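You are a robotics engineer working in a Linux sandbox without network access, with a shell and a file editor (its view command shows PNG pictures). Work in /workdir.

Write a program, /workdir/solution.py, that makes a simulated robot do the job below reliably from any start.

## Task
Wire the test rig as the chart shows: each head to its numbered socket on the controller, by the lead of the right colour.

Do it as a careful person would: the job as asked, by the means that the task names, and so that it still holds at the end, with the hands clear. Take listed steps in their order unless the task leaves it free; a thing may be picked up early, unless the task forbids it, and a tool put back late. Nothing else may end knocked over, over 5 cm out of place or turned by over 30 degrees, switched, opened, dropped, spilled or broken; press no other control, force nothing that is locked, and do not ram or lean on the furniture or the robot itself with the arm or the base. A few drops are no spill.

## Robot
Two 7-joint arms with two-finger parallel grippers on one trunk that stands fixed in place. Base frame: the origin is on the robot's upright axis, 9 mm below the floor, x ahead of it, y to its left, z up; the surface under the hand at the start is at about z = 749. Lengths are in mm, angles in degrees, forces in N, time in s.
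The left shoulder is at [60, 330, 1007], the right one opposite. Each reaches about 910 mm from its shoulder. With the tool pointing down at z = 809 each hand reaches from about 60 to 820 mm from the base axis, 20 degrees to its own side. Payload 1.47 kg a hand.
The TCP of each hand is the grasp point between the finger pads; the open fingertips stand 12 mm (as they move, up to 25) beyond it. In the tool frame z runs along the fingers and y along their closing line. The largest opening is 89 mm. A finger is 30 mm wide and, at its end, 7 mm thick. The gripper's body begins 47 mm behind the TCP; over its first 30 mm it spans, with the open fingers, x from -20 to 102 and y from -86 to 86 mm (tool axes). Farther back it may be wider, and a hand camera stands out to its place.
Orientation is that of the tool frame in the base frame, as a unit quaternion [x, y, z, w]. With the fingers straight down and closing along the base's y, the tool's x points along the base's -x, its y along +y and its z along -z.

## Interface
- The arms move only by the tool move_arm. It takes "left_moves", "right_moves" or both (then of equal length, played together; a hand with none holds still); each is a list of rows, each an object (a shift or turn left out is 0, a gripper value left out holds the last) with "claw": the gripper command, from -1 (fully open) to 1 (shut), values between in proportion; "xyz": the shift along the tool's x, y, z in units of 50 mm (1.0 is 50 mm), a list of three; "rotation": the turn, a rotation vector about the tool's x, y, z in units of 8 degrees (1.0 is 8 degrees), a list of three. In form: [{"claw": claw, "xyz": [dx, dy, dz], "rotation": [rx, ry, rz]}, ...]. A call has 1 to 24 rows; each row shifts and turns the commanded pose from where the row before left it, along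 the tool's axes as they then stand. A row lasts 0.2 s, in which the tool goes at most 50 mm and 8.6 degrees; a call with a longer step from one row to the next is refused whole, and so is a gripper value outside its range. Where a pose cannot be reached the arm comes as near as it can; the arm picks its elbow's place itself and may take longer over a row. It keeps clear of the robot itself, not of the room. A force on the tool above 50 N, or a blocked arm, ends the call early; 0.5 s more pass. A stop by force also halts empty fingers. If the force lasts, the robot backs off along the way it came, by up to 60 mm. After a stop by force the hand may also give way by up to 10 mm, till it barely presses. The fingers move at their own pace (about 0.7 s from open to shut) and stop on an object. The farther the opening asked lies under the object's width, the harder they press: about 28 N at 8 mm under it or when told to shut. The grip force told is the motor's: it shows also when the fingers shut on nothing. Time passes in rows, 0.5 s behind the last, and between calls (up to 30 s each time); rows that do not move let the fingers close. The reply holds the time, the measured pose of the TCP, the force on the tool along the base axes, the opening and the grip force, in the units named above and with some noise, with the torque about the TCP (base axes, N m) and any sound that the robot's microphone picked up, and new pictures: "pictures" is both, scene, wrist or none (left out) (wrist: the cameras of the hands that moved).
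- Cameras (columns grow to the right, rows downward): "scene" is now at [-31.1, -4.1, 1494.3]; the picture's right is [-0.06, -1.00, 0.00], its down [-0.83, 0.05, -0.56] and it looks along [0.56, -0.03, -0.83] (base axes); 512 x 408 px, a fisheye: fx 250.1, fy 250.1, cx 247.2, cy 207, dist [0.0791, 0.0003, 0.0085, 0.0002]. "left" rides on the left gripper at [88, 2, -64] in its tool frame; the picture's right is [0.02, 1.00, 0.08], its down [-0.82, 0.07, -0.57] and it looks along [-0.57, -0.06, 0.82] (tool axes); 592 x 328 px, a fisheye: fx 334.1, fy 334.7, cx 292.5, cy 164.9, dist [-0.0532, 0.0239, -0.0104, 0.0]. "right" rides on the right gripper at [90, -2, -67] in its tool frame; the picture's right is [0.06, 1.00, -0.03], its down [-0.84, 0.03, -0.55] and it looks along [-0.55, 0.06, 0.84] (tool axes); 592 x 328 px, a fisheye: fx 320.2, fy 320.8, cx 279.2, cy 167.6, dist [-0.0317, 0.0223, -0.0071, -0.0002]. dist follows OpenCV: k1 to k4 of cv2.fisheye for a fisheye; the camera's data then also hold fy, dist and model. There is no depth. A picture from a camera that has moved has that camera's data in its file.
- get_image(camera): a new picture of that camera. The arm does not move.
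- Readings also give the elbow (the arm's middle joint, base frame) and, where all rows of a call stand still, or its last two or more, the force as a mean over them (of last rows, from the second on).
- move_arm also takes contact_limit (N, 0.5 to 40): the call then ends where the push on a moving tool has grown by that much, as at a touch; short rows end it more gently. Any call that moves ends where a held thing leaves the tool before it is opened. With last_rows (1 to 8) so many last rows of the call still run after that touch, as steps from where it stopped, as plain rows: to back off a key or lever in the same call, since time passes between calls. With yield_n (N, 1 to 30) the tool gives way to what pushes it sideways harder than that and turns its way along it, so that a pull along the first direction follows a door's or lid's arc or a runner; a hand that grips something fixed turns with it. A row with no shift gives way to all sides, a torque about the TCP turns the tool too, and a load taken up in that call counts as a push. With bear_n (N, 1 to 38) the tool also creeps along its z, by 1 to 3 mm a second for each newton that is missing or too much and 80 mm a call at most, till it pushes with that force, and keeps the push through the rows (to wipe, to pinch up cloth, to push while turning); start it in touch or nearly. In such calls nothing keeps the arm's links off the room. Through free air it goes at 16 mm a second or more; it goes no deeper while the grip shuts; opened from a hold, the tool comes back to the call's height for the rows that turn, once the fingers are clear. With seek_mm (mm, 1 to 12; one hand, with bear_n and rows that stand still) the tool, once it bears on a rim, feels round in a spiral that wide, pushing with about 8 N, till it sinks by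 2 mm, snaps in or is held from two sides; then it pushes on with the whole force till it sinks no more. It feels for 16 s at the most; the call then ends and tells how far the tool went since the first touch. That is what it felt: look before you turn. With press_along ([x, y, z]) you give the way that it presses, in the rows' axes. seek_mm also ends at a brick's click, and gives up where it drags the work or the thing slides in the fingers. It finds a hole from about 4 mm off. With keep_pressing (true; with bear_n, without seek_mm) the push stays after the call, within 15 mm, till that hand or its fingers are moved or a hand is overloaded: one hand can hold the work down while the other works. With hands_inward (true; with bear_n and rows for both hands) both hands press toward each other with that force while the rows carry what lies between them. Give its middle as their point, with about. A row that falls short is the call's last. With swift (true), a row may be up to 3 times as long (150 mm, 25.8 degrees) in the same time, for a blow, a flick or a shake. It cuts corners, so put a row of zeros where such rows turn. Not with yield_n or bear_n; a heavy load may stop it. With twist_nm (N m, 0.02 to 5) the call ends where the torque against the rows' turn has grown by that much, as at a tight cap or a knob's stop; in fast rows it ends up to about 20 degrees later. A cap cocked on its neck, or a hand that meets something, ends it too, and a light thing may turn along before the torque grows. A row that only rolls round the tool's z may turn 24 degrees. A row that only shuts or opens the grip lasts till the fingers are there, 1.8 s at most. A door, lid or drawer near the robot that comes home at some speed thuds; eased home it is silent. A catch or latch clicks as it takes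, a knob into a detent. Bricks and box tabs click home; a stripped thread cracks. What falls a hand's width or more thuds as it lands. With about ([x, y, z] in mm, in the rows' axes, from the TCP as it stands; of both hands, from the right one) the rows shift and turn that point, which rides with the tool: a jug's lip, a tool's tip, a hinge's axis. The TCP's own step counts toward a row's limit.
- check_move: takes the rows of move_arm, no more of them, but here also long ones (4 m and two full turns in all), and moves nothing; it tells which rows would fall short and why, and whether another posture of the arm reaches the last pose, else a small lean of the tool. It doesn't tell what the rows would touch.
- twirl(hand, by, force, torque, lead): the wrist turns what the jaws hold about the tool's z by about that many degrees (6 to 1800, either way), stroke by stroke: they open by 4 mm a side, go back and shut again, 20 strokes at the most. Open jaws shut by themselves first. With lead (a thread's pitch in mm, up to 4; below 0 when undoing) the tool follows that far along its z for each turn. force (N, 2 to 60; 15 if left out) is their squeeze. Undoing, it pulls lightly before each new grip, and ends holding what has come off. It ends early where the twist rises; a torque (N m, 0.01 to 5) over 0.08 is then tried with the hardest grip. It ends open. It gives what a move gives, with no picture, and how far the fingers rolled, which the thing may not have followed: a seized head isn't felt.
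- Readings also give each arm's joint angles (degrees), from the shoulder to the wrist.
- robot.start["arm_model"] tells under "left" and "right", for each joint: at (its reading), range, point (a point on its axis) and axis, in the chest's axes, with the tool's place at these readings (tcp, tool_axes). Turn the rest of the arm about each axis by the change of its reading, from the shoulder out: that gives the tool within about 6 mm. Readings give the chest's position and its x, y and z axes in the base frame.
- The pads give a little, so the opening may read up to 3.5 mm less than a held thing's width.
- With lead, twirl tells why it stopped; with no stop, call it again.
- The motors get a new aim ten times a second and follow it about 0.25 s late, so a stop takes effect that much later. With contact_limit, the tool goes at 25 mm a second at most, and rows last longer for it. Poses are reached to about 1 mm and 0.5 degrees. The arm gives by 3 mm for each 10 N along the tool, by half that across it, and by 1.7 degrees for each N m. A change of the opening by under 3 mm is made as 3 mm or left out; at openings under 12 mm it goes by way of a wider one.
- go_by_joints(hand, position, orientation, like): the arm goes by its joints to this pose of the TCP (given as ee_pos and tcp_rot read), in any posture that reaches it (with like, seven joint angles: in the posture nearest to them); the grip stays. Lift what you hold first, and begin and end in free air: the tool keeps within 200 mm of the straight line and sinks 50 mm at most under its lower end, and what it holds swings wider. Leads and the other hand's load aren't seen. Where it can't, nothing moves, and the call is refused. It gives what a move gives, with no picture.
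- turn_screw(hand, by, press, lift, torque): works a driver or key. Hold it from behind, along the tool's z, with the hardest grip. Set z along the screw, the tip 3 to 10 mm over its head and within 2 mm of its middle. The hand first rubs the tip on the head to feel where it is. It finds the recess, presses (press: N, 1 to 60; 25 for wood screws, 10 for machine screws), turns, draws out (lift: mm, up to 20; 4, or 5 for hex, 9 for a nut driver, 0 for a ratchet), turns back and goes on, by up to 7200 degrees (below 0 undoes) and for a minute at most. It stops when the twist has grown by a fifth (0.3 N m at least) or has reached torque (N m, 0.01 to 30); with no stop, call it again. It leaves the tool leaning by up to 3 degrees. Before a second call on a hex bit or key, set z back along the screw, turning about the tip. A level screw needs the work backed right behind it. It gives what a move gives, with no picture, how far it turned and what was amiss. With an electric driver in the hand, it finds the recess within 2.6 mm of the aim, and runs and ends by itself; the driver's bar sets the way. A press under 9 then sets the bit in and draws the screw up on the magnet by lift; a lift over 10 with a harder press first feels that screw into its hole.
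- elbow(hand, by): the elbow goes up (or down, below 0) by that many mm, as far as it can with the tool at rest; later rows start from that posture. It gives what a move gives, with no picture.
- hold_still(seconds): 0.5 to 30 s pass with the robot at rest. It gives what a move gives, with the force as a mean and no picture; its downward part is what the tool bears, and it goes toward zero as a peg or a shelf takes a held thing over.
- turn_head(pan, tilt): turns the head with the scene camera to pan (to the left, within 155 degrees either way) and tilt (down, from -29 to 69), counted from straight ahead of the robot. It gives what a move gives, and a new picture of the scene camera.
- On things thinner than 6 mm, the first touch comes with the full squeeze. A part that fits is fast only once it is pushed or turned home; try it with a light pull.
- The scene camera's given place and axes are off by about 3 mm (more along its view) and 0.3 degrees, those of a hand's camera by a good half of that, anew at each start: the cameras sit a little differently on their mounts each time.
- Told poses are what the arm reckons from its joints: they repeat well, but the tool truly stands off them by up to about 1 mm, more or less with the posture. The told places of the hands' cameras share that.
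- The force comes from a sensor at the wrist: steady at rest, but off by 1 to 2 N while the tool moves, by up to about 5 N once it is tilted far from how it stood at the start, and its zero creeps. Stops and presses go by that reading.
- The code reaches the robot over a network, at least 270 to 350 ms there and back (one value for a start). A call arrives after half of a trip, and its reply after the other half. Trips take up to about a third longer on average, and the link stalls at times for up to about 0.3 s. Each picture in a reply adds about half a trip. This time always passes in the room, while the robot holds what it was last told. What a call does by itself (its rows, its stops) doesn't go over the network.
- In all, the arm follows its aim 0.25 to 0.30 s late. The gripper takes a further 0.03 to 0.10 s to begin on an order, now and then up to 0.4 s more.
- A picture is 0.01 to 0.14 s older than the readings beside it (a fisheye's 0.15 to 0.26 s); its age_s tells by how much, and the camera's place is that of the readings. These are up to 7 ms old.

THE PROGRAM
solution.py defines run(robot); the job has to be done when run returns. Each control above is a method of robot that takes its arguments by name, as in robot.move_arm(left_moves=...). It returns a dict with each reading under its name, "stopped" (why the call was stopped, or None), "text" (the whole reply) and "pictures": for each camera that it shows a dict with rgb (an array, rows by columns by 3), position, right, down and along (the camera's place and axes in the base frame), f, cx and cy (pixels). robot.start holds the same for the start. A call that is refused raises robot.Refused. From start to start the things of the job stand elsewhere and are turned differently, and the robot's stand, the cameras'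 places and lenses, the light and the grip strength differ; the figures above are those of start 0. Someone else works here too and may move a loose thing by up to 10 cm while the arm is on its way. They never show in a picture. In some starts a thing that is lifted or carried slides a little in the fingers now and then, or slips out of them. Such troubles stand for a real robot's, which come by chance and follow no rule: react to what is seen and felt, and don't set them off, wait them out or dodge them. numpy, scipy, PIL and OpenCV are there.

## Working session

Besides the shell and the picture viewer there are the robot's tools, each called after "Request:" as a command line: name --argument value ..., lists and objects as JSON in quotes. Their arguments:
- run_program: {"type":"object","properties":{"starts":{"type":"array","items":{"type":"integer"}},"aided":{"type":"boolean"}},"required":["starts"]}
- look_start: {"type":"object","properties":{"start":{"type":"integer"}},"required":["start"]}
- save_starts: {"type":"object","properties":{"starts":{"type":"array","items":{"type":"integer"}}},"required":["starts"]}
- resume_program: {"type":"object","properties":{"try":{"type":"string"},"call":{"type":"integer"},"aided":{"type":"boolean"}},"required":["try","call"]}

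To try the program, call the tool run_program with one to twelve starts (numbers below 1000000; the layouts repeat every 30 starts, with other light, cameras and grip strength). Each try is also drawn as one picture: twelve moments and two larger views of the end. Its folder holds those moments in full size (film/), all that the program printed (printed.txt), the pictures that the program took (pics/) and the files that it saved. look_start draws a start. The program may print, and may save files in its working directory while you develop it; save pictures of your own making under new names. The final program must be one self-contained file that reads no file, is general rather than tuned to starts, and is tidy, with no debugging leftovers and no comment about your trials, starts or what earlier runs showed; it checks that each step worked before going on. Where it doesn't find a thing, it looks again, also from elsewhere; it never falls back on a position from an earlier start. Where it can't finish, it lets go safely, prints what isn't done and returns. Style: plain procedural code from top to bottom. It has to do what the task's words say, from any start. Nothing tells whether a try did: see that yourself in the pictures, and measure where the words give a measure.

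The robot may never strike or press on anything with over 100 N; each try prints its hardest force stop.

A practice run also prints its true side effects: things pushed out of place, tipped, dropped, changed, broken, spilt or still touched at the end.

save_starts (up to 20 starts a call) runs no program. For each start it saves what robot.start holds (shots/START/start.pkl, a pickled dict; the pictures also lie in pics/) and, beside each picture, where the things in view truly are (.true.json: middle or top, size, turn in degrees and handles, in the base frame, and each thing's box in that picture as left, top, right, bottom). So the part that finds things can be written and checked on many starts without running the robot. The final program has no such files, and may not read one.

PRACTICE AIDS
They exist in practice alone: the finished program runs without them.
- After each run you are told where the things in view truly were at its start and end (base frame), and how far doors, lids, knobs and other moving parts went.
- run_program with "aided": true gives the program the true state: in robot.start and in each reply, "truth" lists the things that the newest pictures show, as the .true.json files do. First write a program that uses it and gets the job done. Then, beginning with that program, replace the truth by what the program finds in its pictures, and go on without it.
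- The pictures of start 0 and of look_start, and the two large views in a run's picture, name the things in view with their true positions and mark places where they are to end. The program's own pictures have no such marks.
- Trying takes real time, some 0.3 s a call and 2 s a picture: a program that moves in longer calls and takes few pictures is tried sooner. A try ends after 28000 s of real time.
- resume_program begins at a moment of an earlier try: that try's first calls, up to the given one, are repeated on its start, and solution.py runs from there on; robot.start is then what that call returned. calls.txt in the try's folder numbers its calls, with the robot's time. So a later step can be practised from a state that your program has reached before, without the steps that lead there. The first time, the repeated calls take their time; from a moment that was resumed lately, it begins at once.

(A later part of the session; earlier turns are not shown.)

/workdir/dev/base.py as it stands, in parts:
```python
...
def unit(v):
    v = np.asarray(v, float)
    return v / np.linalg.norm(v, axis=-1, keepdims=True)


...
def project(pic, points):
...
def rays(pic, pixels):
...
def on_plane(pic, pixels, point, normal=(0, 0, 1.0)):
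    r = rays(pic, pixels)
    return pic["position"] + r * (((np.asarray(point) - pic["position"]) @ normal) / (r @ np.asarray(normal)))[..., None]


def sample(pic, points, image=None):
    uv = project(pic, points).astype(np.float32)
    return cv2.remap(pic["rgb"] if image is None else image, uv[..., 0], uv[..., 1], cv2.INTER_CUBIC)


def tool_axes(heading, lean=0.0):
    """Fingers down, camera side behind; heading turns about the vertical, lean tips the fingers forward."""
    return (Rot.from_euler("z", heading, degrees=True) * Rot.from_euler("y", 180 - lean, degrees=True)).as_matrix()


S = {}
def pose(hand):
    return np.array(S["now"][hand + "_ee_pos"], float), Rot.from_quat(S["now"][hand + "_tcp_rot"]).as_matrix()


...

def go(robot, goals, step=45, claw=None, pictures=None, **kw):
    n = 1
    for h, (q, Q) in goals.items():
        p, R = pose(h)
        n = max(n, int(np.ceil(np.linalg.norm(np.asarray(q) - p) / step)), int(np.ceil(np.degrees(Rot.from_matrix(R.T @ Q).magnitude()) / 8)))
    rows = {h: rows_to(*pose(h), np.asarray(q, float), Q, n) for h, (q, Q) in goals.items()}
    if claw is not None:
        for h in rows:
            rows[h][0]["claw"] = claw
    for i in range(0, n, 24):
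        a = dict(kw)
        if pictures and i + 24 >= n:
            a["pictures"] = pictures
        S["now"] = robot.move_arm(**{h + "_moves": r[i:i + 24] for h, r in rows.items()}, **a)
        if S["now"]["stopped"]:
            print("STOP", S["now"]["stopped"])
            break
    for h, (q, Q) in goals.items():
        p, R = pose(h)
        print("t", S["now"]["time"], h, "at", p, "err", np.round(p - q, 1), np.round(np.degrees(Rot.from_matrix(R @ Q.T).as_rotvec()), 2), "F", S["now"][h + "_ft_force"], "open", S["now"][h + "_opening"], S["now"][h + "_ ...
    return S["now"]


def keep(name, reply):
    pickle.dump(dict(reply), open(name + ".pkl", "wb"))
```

View /workdir/runs/004_start0/film.png

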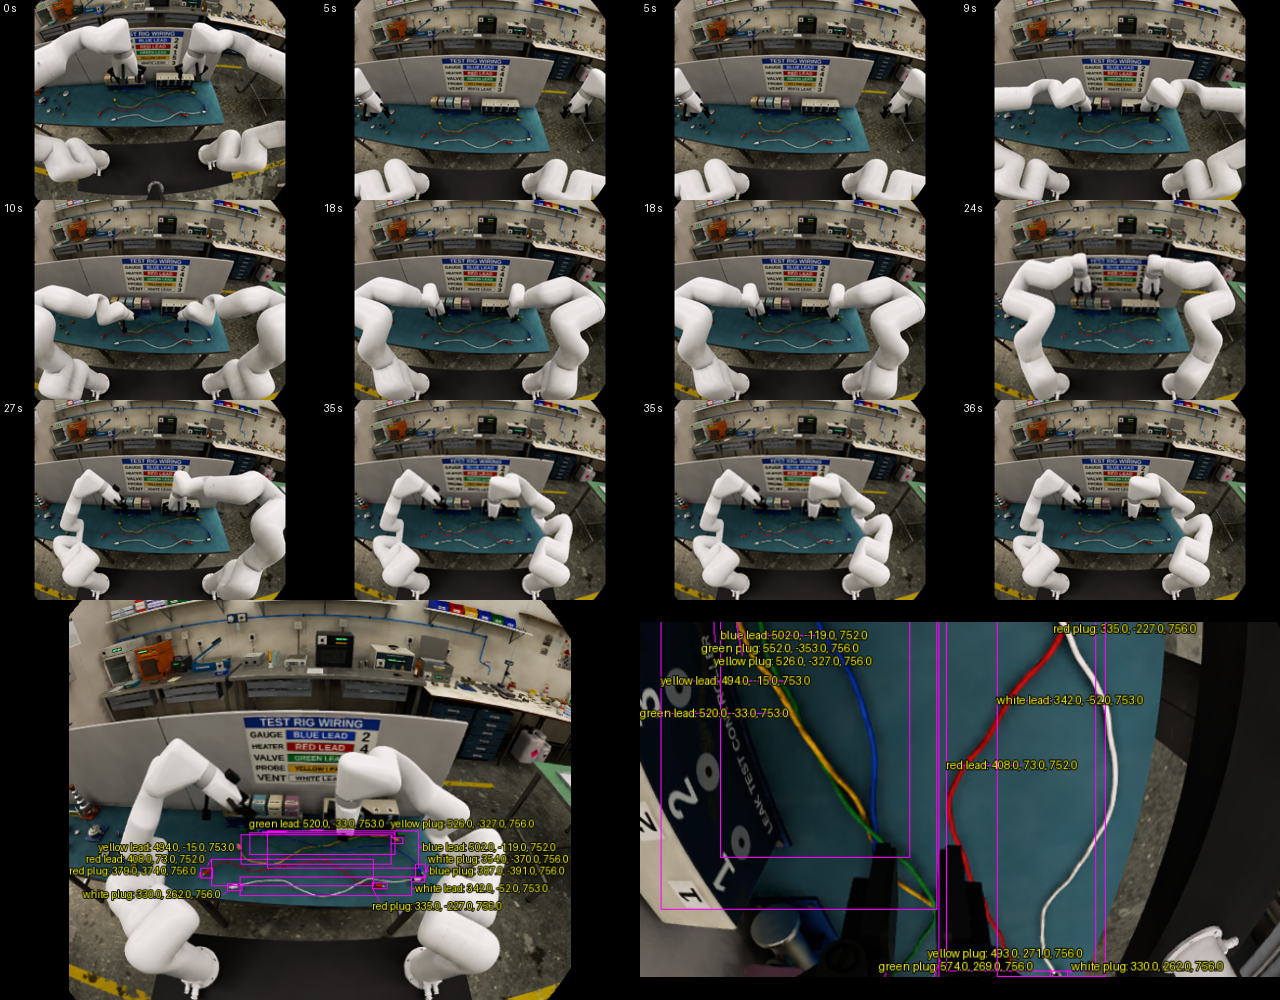

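```bash
cd /workdir; cat > dev/mont.py <<'E'
import cv2,numpy as np,sys
# usage: mont.py out cols scale files...
out,cols,sc=sys.argv[1],int(sys.argv[2]),float(sys.argv[3])
ims=[]
for f in sys.argv[4:]:
    im=cv2.imread(f)
    if f.endswith(('left.png','right.png')): im=im[::-1,::-1].copy()
    im=cv2.resize(im,None,fx=sc,fy=sc,interpolation=cv2.INTER_CUBIC if sc>=1 else cv2.INTER_AREA)
    cv2.putText(im,f.split('/')[-1][:-4],(3,14),0,0.5,(0,255,255),1)
    ims.append(im)
H=max(i.shape[0] for i in ims);W=max(i.shape[1] for i in ims)
ims=[np.pad(i,((0,H-i.shape[0]),(0,W-i.shape[1]),(0,0))) for i in ims]
while len(ims)%cols: ims.append(ims[0]*0)
cv2.imwrite(out,np.vstack([np.hstack(ims[i:i+cols]) for i in range(0,len(ims),cols)]))
E
P=runs/004_start0/pics; python3 dev/mont.py tmp/a.png 2 1.4 $P/003_left.png $P/003_right.png $P/004_left.png $P/004_right.png $P/006_left.png $P/006_right.png $P/008_left.png $P/008_right.png
```

```text
(no output)
```

View /workdir/tmp/a.png

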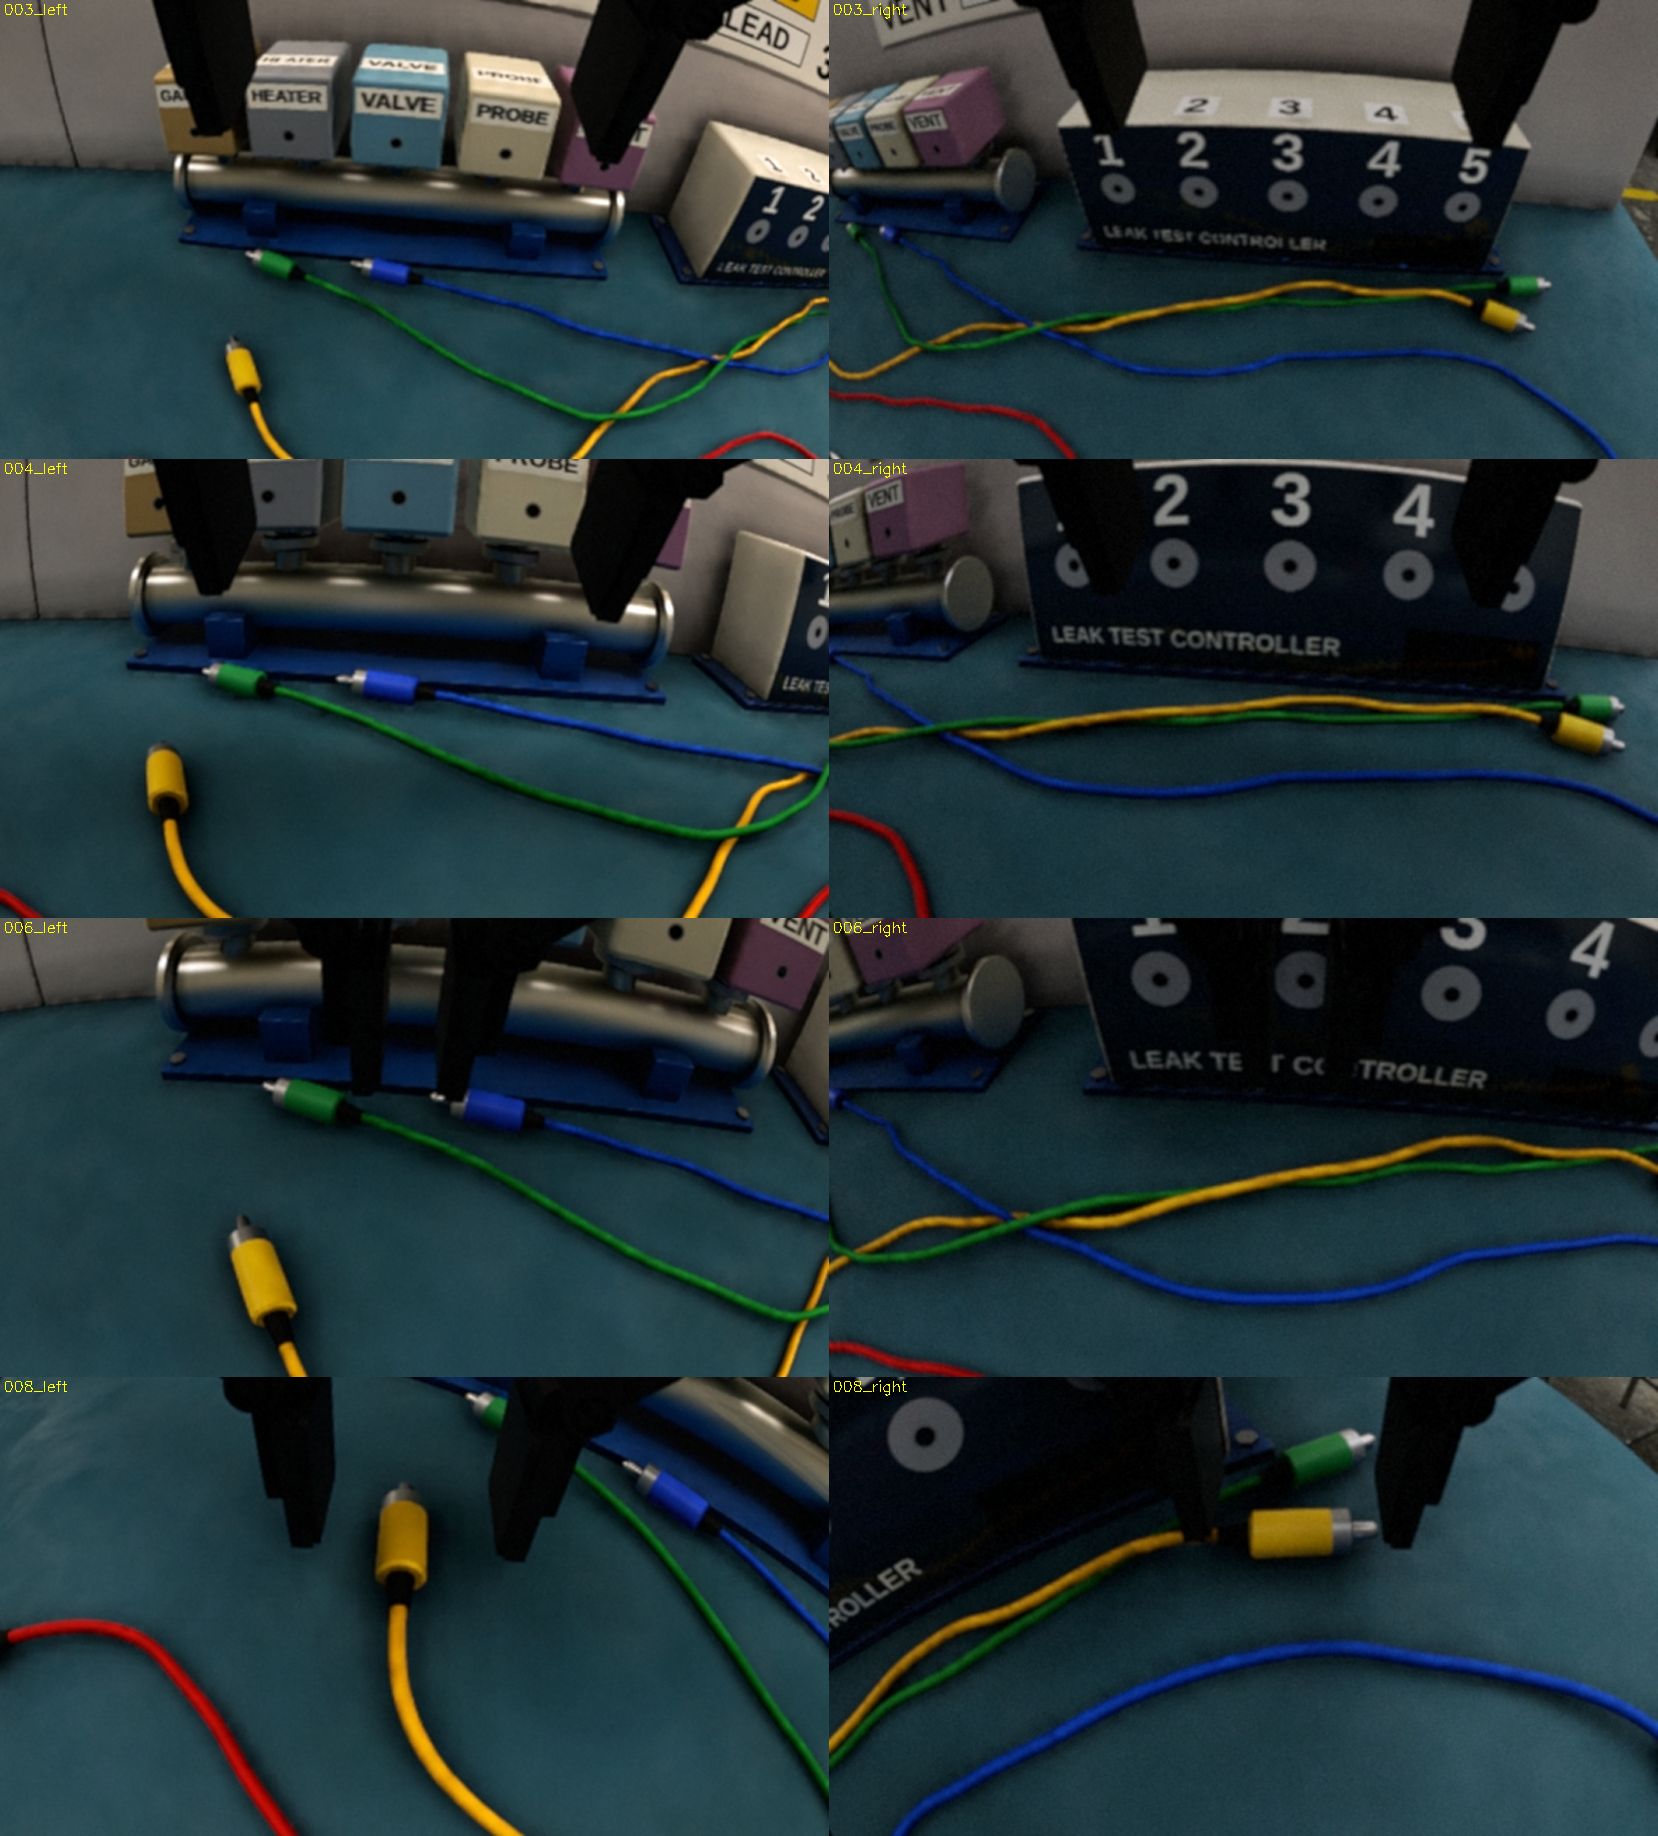

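```bash
cd /workdir; cat > tmp/t.py <<'E'
import sys; sys.path.insert(0,'dev')
from base import *
np.set_printoptions(precision=1,suppress=True)
L=lambda n,c: pickle.load(open(f'runs/004_start0/s{n}.pkl','rb'))['pictures'][c]
def tri(obs):
    A=np.zeros((3,3));b=np.zeros(3)
    for p,uv in obs:
        r=rays(p,np.array(uv,float));M=np.eye(3)-np.outer(r,r);A+=M;b+=M@p['position']
    X=np.linalg.solve(A,b)
    return X,[np.linalg.norm(project(p,X)-uv).round(1) for p,uv in obs]
def px(x,y):
    x=x%829;y=y%459
    return np.array([591-((x+.5)/1.4-.5),327-((y+.5)/1.4-.5)])
def ref(p,uv):
    g=p['rgb'].astype(float).mean(2)
    for _ in range(4):
        Y,X=np.mgrid[:328,:592]; m=np.hypot(X-uv[0],Y-uv[1])<7.5
        w=np.clip((np.percentile(g[m],85)+g[m].min())/2-g,0,None)*m
        uv=np.array([(w*X).sum(),(w*Y).sum()])/w.sum()
    return uv
l1,l2,l4=L(1,'left'),L(2,'left'),L(4,'left'); r1,r2,r4=L(1,'right'),L(2,'right'),L(4,'right')
for o in [[(l1,(289,136)),(l2,(267,496))],[(l1,(396,143)),(l2,(398,497))],[(l1,(505,154)),(l2,(532,510)),(l4,(676,932))],[(l1,(605,166)),(l4,(782,971))],
  [(r1,(1117,188)),(r2,(1075,565)),(r4,(1160,979))],[(r1,(1198,191)),(r2,(1174,563)),(r4,(1306,981))],[(r1,(1288,196)),(r2,(1290,566)),(r4,(1451,995))],[(r1,(1378,201)),(r2,(1408,575)),(r4,(1570,1015))]]:
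    print(tri([(p,ref(p,px(*uv))) for p,uv in o]))
l6=L(6,'left');r6=L(6,'right')
for n,uv in [('boot',(1216,1534)),('b0',(1251,1533)),('b1',(1332,1530)),('col',(1350,1529)),('tip',(1377,1527))]:
    print(n,on_plane(r6,px(*uv),[0,0,756]))
for uv in [(128,668),(666,703)]: print(on_plane(l2,px(*uv),[0,0,749]))
for uv in [(1018,667),(1566,697)]: print(on_plane(r2,px(*uv),[0,0,749]))
E
python3 tmp/t.py
```

```text
(array([591. , 254.7, 842.5]), [np.float64(0.1), np.float64(0.1)])
(array([587.7, 194.7, 843.5]), [np.float64(0.7), np.float64(0.8)])
(array([585.7, 135.1, 844. ]), [np.float64(1.4), np.float64(1.3), np.float64(0.7)])
(array([597.1,  64.8, 843. ]), [np.float64(3.0), np.float64(3.9)])
(array([571.1, -85.6, 814.4]), [np.float64(2.6), np.float64(7.7), np.float64(6.1)])
(array([ 570.9, -135.4,  812.3]), [np.float64(0.4), np.float64(2.0), np.float64(1.9)])
(array([ 569.8, -188.1,  811.6]), [np.float64(0.3), np.float64(1.2), np.float64(1.1)])
(array([ 568.6, -241.4,  810.8]), [np.float64(0.5), np.float64(0.4), np.float64(0.4)])
boot [ 537.2 -305.4  756. ]
b0 [ 532.  -314.7  756. ]
b1 [ 520.6 -336.7  756. ]
col [ 518.2 -341.8  756. ]
tip [ 514.8 -349.8  756. ]
[597.9 347.7 749. ]
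[596.6  30.5 749. ]
[590.7 -22.9 749. ]
[ 575.1 -350.5  749. ]
```

```bash
cd /workdir; cat > tmp/t.py <<'E'
import sys; sys.path.insert(0,'dev')
from base import *
np.set_printoptions(precision=1,suppress=True)
L=lambda n,c: pickle.load(open(f'runs/004_start0/s{n}.pkl','rb'))['pictures'][c]
def rect(p,o,u,v,w,h,s,grid=20):
    a=(np.arange(int(w*s))+.5)/s-w/2;b=(np.arange(int(h*s))+.5)/s-h/2
    P=np.array(o)+a[None,:,None]*unit(u)+b[:,None,None]*unit(v)
    im=sample(p,P)[...,::-1].copy()
    im=(255*(im/255.)**0.7).astype(np.uint8)
    for x in np.arange(-(w//2//grid)*grid,w/2,grid):
        X=int((x+w/2)*s);cv2.line(im,(X,0),(X,6),(0,255,255));cv2.putText(im,str(int(x)),(X-10,18),0,.35,(0,255,255))
    for y in np.arange(-(h//2//grid)*grid,h/2,grid):
        Y=int((y+h/2)*s);cv2.line(im,(0,Y),(6,Y),(0,255,255));cv2.putText(im,str(int(y)),(8,Y+4),0,.35,(0,255,255))
    return im
u=[-.04,-1,0]
a=rect(L(1,'left'),[587.7,194.7,843.5],u,[0,0,-1],360,220,2.5)
b=rect(L(1,'right'),[569.8,-188.1,811.6],u,[0,0,-1],360,220,2.5)
c=rect(L(2,'left'),[587.7,194.7,843.5],u,[0,0,-1],360,220,2.5)
d=rect(L(2,'right'),[569.8,-188.1,811.6],u,[0,0,-1],360,220,2.5)
e=rect(L(0,'scene'),[500,0,750],[0,-1,0],[-1,0,0],1200,600,1.5,50)
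cv2.imwrite('tmp/a.png',np.vstack([np.hstack([a,b]),np.hstack([c,d]),e]))
E
python3 tmp/t.py
```

```text
(no output)
```

View /workdir/tmp/a.png

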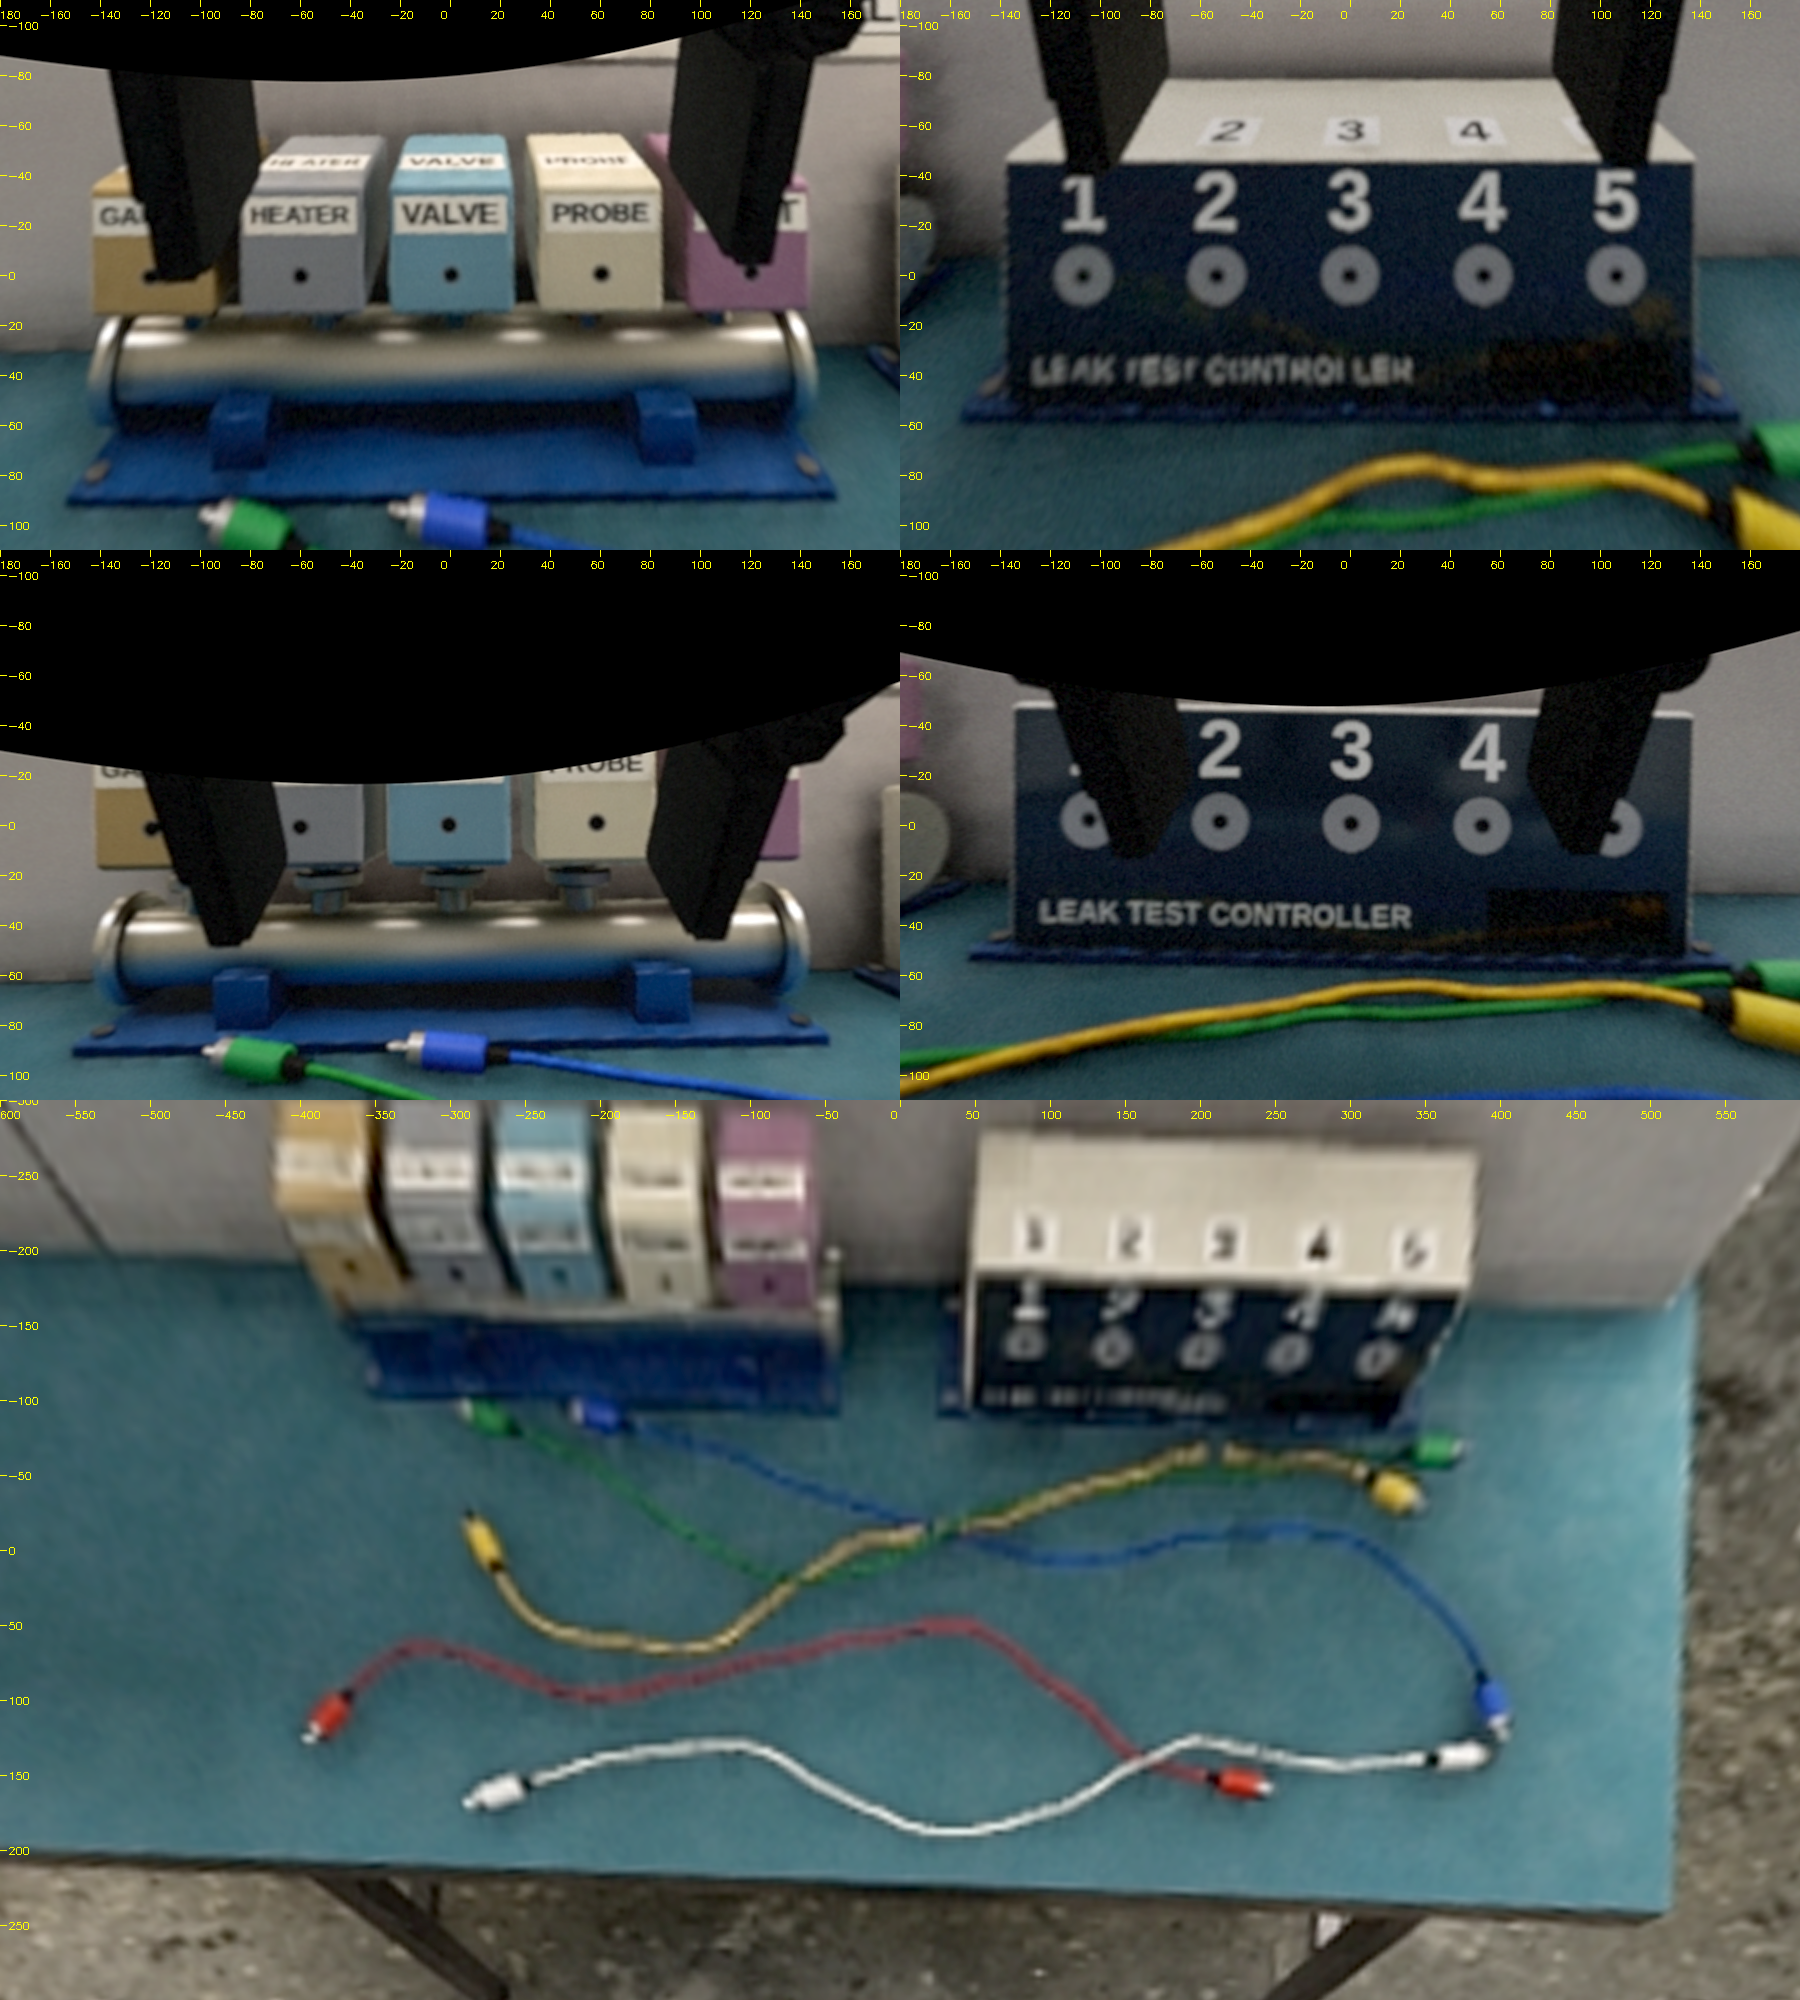

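```bash
cd /workdir; python3 - <<'E'
s=open('dev/base.py').read()
s=s.replace("def go(robot, goals, step=45, claw=None, pictures=None, **kw):","def go(robot, goals, step=45, claw=None, pictures=None, rest=0, **kw):")
s=s.replace("""    if claw is not None:
""","""    rest = max(rest, 3 if pictures else 0)
    for h in rows:
        rows[h] += [{} for _ in range(rest)]
    n += rest
    if claw is not None:
""")
s+='''

def claw_for(mm):
    return float(np.clip(1 - mm / 44.4, -1, 1))


def truth_plug(r, colour, near):
    c = [t for t in r.get("truth", []) if t["name"] == colour + " plug"]
    return min(c, key=lambda t: np.linalg.norm(np.array(t["centre"]) - near)) if c else None


def inhand(r, hand, colour):
    p, R = pose(hand)
    t = truth_plug(r, colour, p)
    if t:
        print("   inhand", hand, np.round(R.T @ (np.array(t["centre"]) - p), 1), t["centre"], "yaw", t["yaw"], "tilt", t.get("tilt"))


def extra(r):
    print("   ", {k: v for k, v in r.items() if k not in ("text", "truth", "pictures") and not any(w in k for w in ("ee_pos", "tcp_rot", "joint", "elbow", "chest", "head pan"))})
'''
open('dev/base.py','w').write(s)
E
cat > dev/exp2.py <<'E'


def run(robot):
    S["now"] = robot.start
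    r = go(robot, {"left": ([440, 190, 950], tool_axes(0, 20)), "right": ([440, -190, 930], tool_axes(0, 20))}, claw=1, pictures="wrist"); keep("s1", r)
    r = go(robot, {"left": ([480, 290, 920], tool_axes(0, 15)), "right": ([480, -100, 890], tool_axes(0, 15))}, pictures="wrist"); keep("s2", r)
    r = go(robot, {"left": ([480, 100, 920], tool_axes(0, 15)), "right": ([480, -280, 890], tool_axes(0, 15))}, pictures="wrist"); keep("s3", r)
    G = {"left": (np.array([493, 271, 756.]), 28), "right": (np.array([335, -227, 756.]), -101)}
    col = {"left": "yellow", "right": "red"}
    def goal(h, up):
        c, a = G[h]
        R = tool_axes(a, 12)
        d = np.array([np.cos(np.radians(a)), np.sin(np.radians(a)), 0])
        return c - 3 * d - 20.5 * R[:, 2] + [0, 0, up], R
    go(robot, {h: goal(h, 130) for h in G}, claw=claw_for(32))
    r = go(robot, {h: goal(h, 30) for h in G}, pictures="wrist"); keep("s4", r)
    for h in G:
        r = go(robot, {h: goal(h, -6)}, contact_limit=4); extra(r)
        p, R = pose(h)
        r = go(robot, {h: (p + [0, 0, 1.5], R)}, rest=3)
    r = go(robot, {h: pose(h) for h in G}, pictures="wrist"); keep("s5", r)
    S["now"] = r = robot.move_arm(left_moves=[{"claw": 1}, {}, {}], right_moves=[{"claw": 1}, {}, {}], pictures="wrist"); keep("s6", r); extra(r)
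    for h in G: inhand(r, h, col[h])
    r = go(robot, {h: goal(h, 80) for h in G}, step=20, pictures="both"); keep("s7", r)
    for h in G: inhand(r, h, col[h])
    r = go(robot, {"left": ([530, 135, 860], tool_axes(-2, 12)), "right": ([520, -241, 825], tool_axes(-2, 12))}, step=20, pictures="both"); keep("s8", r)
    for h in G: inhand(r, h, col[h])
E
cat dev/base.py dev/exp2.py > solution.py
```

```text
(no output)
```

Request:
run_program --starts '[0]' --aided true

```text
start 0: the program ran to its end; ended at 33 s after 13 calls; force stops 0; side effects: tr red lead b is still touched; tr yellow lead a is still touched; picture: runs/005_start0/film.png
truly, at the start (base frame, mm): blue lead middle [502.0, -119.0, 752.0]; blue plug middle [575.0, 196.0, 756.0], turned 166.0 degrees; blue plug middle [387.0, -391.0, 756.0], turned -70.0 degrees; red lead middle [408.0, 73.0, 752.0]; red plug middle [379.0, 374.0, 756.0], turned -132.0 degrees; red plug middle [335.0, -227.0, 756.0], turned 169.0 degrees; green lead middle [520.0, -33.0, 753.0]; green plug middle [574.0, 269.0, 756.0], turned 159.0 degrees; green plug middle [552.0, -353.0, 756.0], turned 0.0 degrees; yellow lead middle [494.0, -15.0, 753.0]; yellow plug middle [493.0, 271.0, 756.0], turned -62.0 degrees; yellow plug middle [526.0, -327.0, 756.0], turned -33.0 degrees; white lead middle [342.0, -52.0, 753.0]; white plug middle [330.0, 262.0, 756.0], turned -161.0 degrees; white plug middle [354.0, -370.0, 756.0], turned 3.0 degrees
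truly, at the end (base frame, mm): blue lead middle [502.0, -119.0, 753.0]; blue plug middle [575.0, 196.0, 756.0], turned 166.0 degrees; blue plug middle [387.0, -391.0, 756.0], turned -70.0 degrees; red lead middle [425.0, 35.0, 762.0]; red plug middle [379.0, 359.0, 756.0], turned 17.0 degrees; red plug middle [528.0, -241.0, 802.0], turned -95.0 degrees; green lead middle [520.0, -33.0, 754.0]; green plug middle [574.0, 269.0, 756.0], turned 159.0 degrees; green plug middle [552.0, -353.0, 756.0], turned 0.0 degrees; yellow lead middle [497.0, -30.0, 768.0]; yellow plug middle [538.0, 135.0, 838.0], turned -92.0 degrees; yellow plug middle [520.0, -324.0, 756.0], turned 154.0 degrees; white lead middle [386.0, -54.0, 753.0]; white plug middle [328.0, 262.0, 756.0], turned 20.0 degrees; white plug middle [352.0, -370.0, 756.0], turned -179.0 degrees
1, -36.9]
    {'stopped': "stopped in row 1 (right hand): the force on the tool changed by as much as was asked; the commanded pose now lies on the row's line, as far along as the tool got", 'time': 19.9, 'left_ft_force': [0.2, -0.5, 0.7], 'left_moment': [0.07, 0.05, 0.01], 'left_opening': 32.1, 'left_finger_force': 0.0, 'right_ft_force': [0.1, -0.4, 0.3], 'right_moment': [0.08, 0.03, -0.01], 'right_opening': 32.1, 'right_finger_force': 0.1, 'stopped in row 1 (right hand)': "the force on the tool changed by as much as was asked; the commanded pose now lies on the row's line, as far along as the tool got"}
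t 21.6 right at [ 336.2 -219.6  778.8] err [0.6 0.4 1.2] [0. 0. 0.] F [0.2, -0.3, 0.1] open 32.1 0.0 J [41.0, -4.3, -15.2, 157.3, -18.6, 35.6, -37.1]
t 23.2 left at [486.1 267.5 777.7] err [0. 0. 0.] [0. 0. 0.] F [0.4, -0.6, 0.3] open 32.1 0.1 J [37.3, 11.0, -26.9, 145.3, -10.4, 15.8, -130.6]
t 23.2 right at [ 336.1 -219.6  778.7] err [-0.1  0.  -0.1] [0. 0. 0.] F [0.2, -0.4, 0.1] open 32.1 0.1 J [41.0, -4.3, -15.2, 157.3, -18.6, 35.6, -37.1]
    {'stopped': None, 'time': 25.4, 'left_ft_force': [0.4, -0.4, 0.5], 'left_mean force': [0.33, -0.38, 0.46], 'left_moment': [0.06, 0.07, 0.02], 'left_opening': 13.2, 'left_finger_force': 27.7, 'right_ft_force': [0.3, -0.4, 0.5], 'right_mean force': [0.42, -0.29, 0.26], 'right_moment': [0.06, 0.03, -0.01], 'right_opening': 13.5, 'right_finger_force': 27.8}
   inhand left [-3.  -0.2 22.8] [493.0, 271.0, 756.0] yaw -62.0 tilt 90
   inhand right [-2.5  0.3 23.9] [335.0, -227.0, 756.0] yaw 169.0 tilt 90
t 27.9 left at [486.4 267.5 856.2] err [-0.2 -0.1  0.1] [ 0.06  0.18 -0.16] F [0.3, -0.5, -0.2] open 13.2 27.9 J [38.3, -2.9, -28.0, 142.8, -17.0, 31.5, -128.1]
t 27.9 right at [ 336.7 -220.3  855.8] err [ 0.3 -0.4 -0.3] [-0.07 -0.    0.07] F [0.2, 0.2, -0.1] open 13.5 28.5 J [40.8, -18.2, -13.5, 153.7, -16.9, 53.0, -39.5]
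   inhand left [-2.7 -0.  23.3] [493.0, 271.0, 834.0] yaw -64.0 tilt 90
   inhand right [-2.8  0.8 23.9] [336.0, -228.0, 833.0] yaw 169.0 tilt 90
t 32.4 left at [530.  135.4 860.4] err [0.  0.4 0.4] [-0.04 -0.06  0.15] F [0.5, -0.3, -0.4] open 13.2 28.0 J [41.5, 9.5, -18.0, 128.5, -3.2, 31.2, -155.2]
t 32.4 right at [ 519.6 -241.4  824.8] err [-0.4 -0.4 -0.2] [ 0.25 -0.18 -0.39] F [0.4, 0.5, -0.1] open 13.5 27.9 J [35.1, 7.5, -23.2, 139.1, 0.4, 22.0, -165.6]
   inhand left [-3.2 -0.1 23.6] [538.0, 135.0, 838.0] yaw -92.0 tilt 90
   inhand right [-3.4  0.6 24.1] [528.0, -241.0, 802.0] yaw -95.0 tilt 90
```

```bash
cd /workdir; cut -c1-250 runs/005_start0/printed.txt | head -14; P=runs/005_start0/pics; ls $P | grep png | tr '\n' ' '; python3 dev/mont.py tmp/a.png 2 1.4 $P/001_left.png $P/001_right.png $P/010_left.png $P/010_right.png $P/011_left.png $P/011_right.png $P/013_left.png $P/013_right.png
```

```text
t 2.1 left at [439.8 189.9 950.2] err [-0.2 -0.1  0.2] [-0.15 -0.15  0.21] F [0.4, -0.4, -0.4] open 0.0 22.7 J [39.8, -24.3, -16.5, 148.5, -23.9, 38.5, -139.5]
t 2.1 right at [ 440.4 -190.1  929.7] err [ 0.4 -0.1 -0.3] [ 0.15  0.19 -0.21] F [-0.1, -0.1, 0.2] open 0.0 22.2 J [57.3, -25.0, -34.3, 149.1, -35.9, 38.5, -130.4]
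t 4.5 left at [480.5 290.4 919.9] err [ 0.5  0.4 -0.1] [ 0.14  0.18 -0.21] F [0.5, -0.3, -0.3] open 0.0 22.7 J [38.4, -17.3, -32.4, 144.9, -18.4, 36.3, -160.8]
t 4.5 right at [479.7 -99.5 890. ] err [-0.3  0.5  0. ] [-0.13 -0.4   0.1 ] F [0.2, 0.1, 0.0] open 0.0 21.9 J [67.6, 0.0, -36.7, 134.9, -14.9, 32.8, -137.4]
t 7.2 left at [480.   99.4 919.9] err [ 0.  -0.6 -0.1] [-0.14 -0.17  0.21] F [0.4, -0.2, -0.5] open 0.0 22.1 J [48.3, -3.2, -17.0, 132.8, -14.1, 38.0, -138.4]
t 7.2 right at [ 480.  -280.8  889.9] err [ 0.  -0.8 -0.1] [-0.13  0.05  0.1 ] F [0.2, 0.2, 0.5] open 0.0 22.1 J [55.7, -16.5, -49.5, 146.7, -27.3, 31.9, -152.5]
t 11.1 left at [487.1 267.6 906.5] err [0.5 0.  0.4] [ 0.03  0.3  -0.19] F [-0.1, -0.7, 0.2] open 32.1 0.1 J [36.2, -9.2, -24.8, 139.2, -17.4, 41.3, -128.5]
t 11.1 right at [ 336.3 -219.3  906.6] err [-0.1  0.6  0.5] [-0.07 -0.    0.07] F [0.1, 0.1, 0.6] open 32.1 0.0 J [42.7, -24.4, -13.7, 149.2, -16.3, 63.6, -40.1]
t 13.2 left at [487.1 267.8 805.5] err [ 0.5  0.2 -0.6] [ 0.03 -0.18 -0.19] F [0.3, -0.4, 0.1] open 32.1 0.0 J [35.0, 5.6, -25.1, 144.8, -14.4, 21.1, -129.0]
t 13.2 right at [ 336.2 -219.6  806.7] err [-0.2  0.3  0.6] [-0.07 -0.    0.07] F [0.4, 0.1, 0.4] open 32.1 0.1 J [41.5, -10.1, -15.1, 156.5, -18.2, 42.1, -37.8]
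STOP stopped in row 1 (left hand): the force on the tool changed by as much as was asked; the commanded pose now lies on the row's line, as far along as the tool got
t 15.9 left at [486.2 268.1 776.7] err [-0.4  0.5  6.6] [ 0.06 -0.07  0.41] F [-0.1, 0.5, 2.1] open 31.5 0.0 J [37.1, 11.2, -26.8, 145.3, -10.1, 15.6, -130.9]
    {'stopped': "stopped in row 1 (left hand): the force on the tool changed by as much as was asked; the commanded pose now lies on the row's line, as far along as the tool got", 'time': 15.9, 'left_ft_force': [-0.1, 0.5, 2.1], 'left_moment': [0.04,
t 17.5 left at [486.  267.5 777.7] err [-0.2 -0.6 -0.5] [0. 0. 0.] F [0.5, -0.3, 0.4] open 32.1 0.0 J [37.3, 11.0, -26.9, 145.3, -10.4, 15.8, -130.6]
000_left.png 000_right.png 000_scene.png 001_left.png 001_right.png 002_left.png 002_right.png 003_left.png 003_right.png 006_left.png 006_right.png 013_left.png 013_right.png 014_left.png 014_right.png 016_left.png 016_right.png 016_scene.png 017_left.png 017_right.png 017_scene.png [ WARN:0@0.038] global loadsave.cpp:275 findDecoder imread_('runs/005_start0/pics/010_left.png'): can't open/read file: check file path/integrity
Traceback (most recent call last):
  File "/workdir/dev/mont.py", line 7, in <module>
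    if f.endswith(('left.png','right.png')): im=im[::-1,::-1].copy()
                                                ~~^^^^^^^^^^^
TypeError: 'NoneType' object is not subscriptable
```

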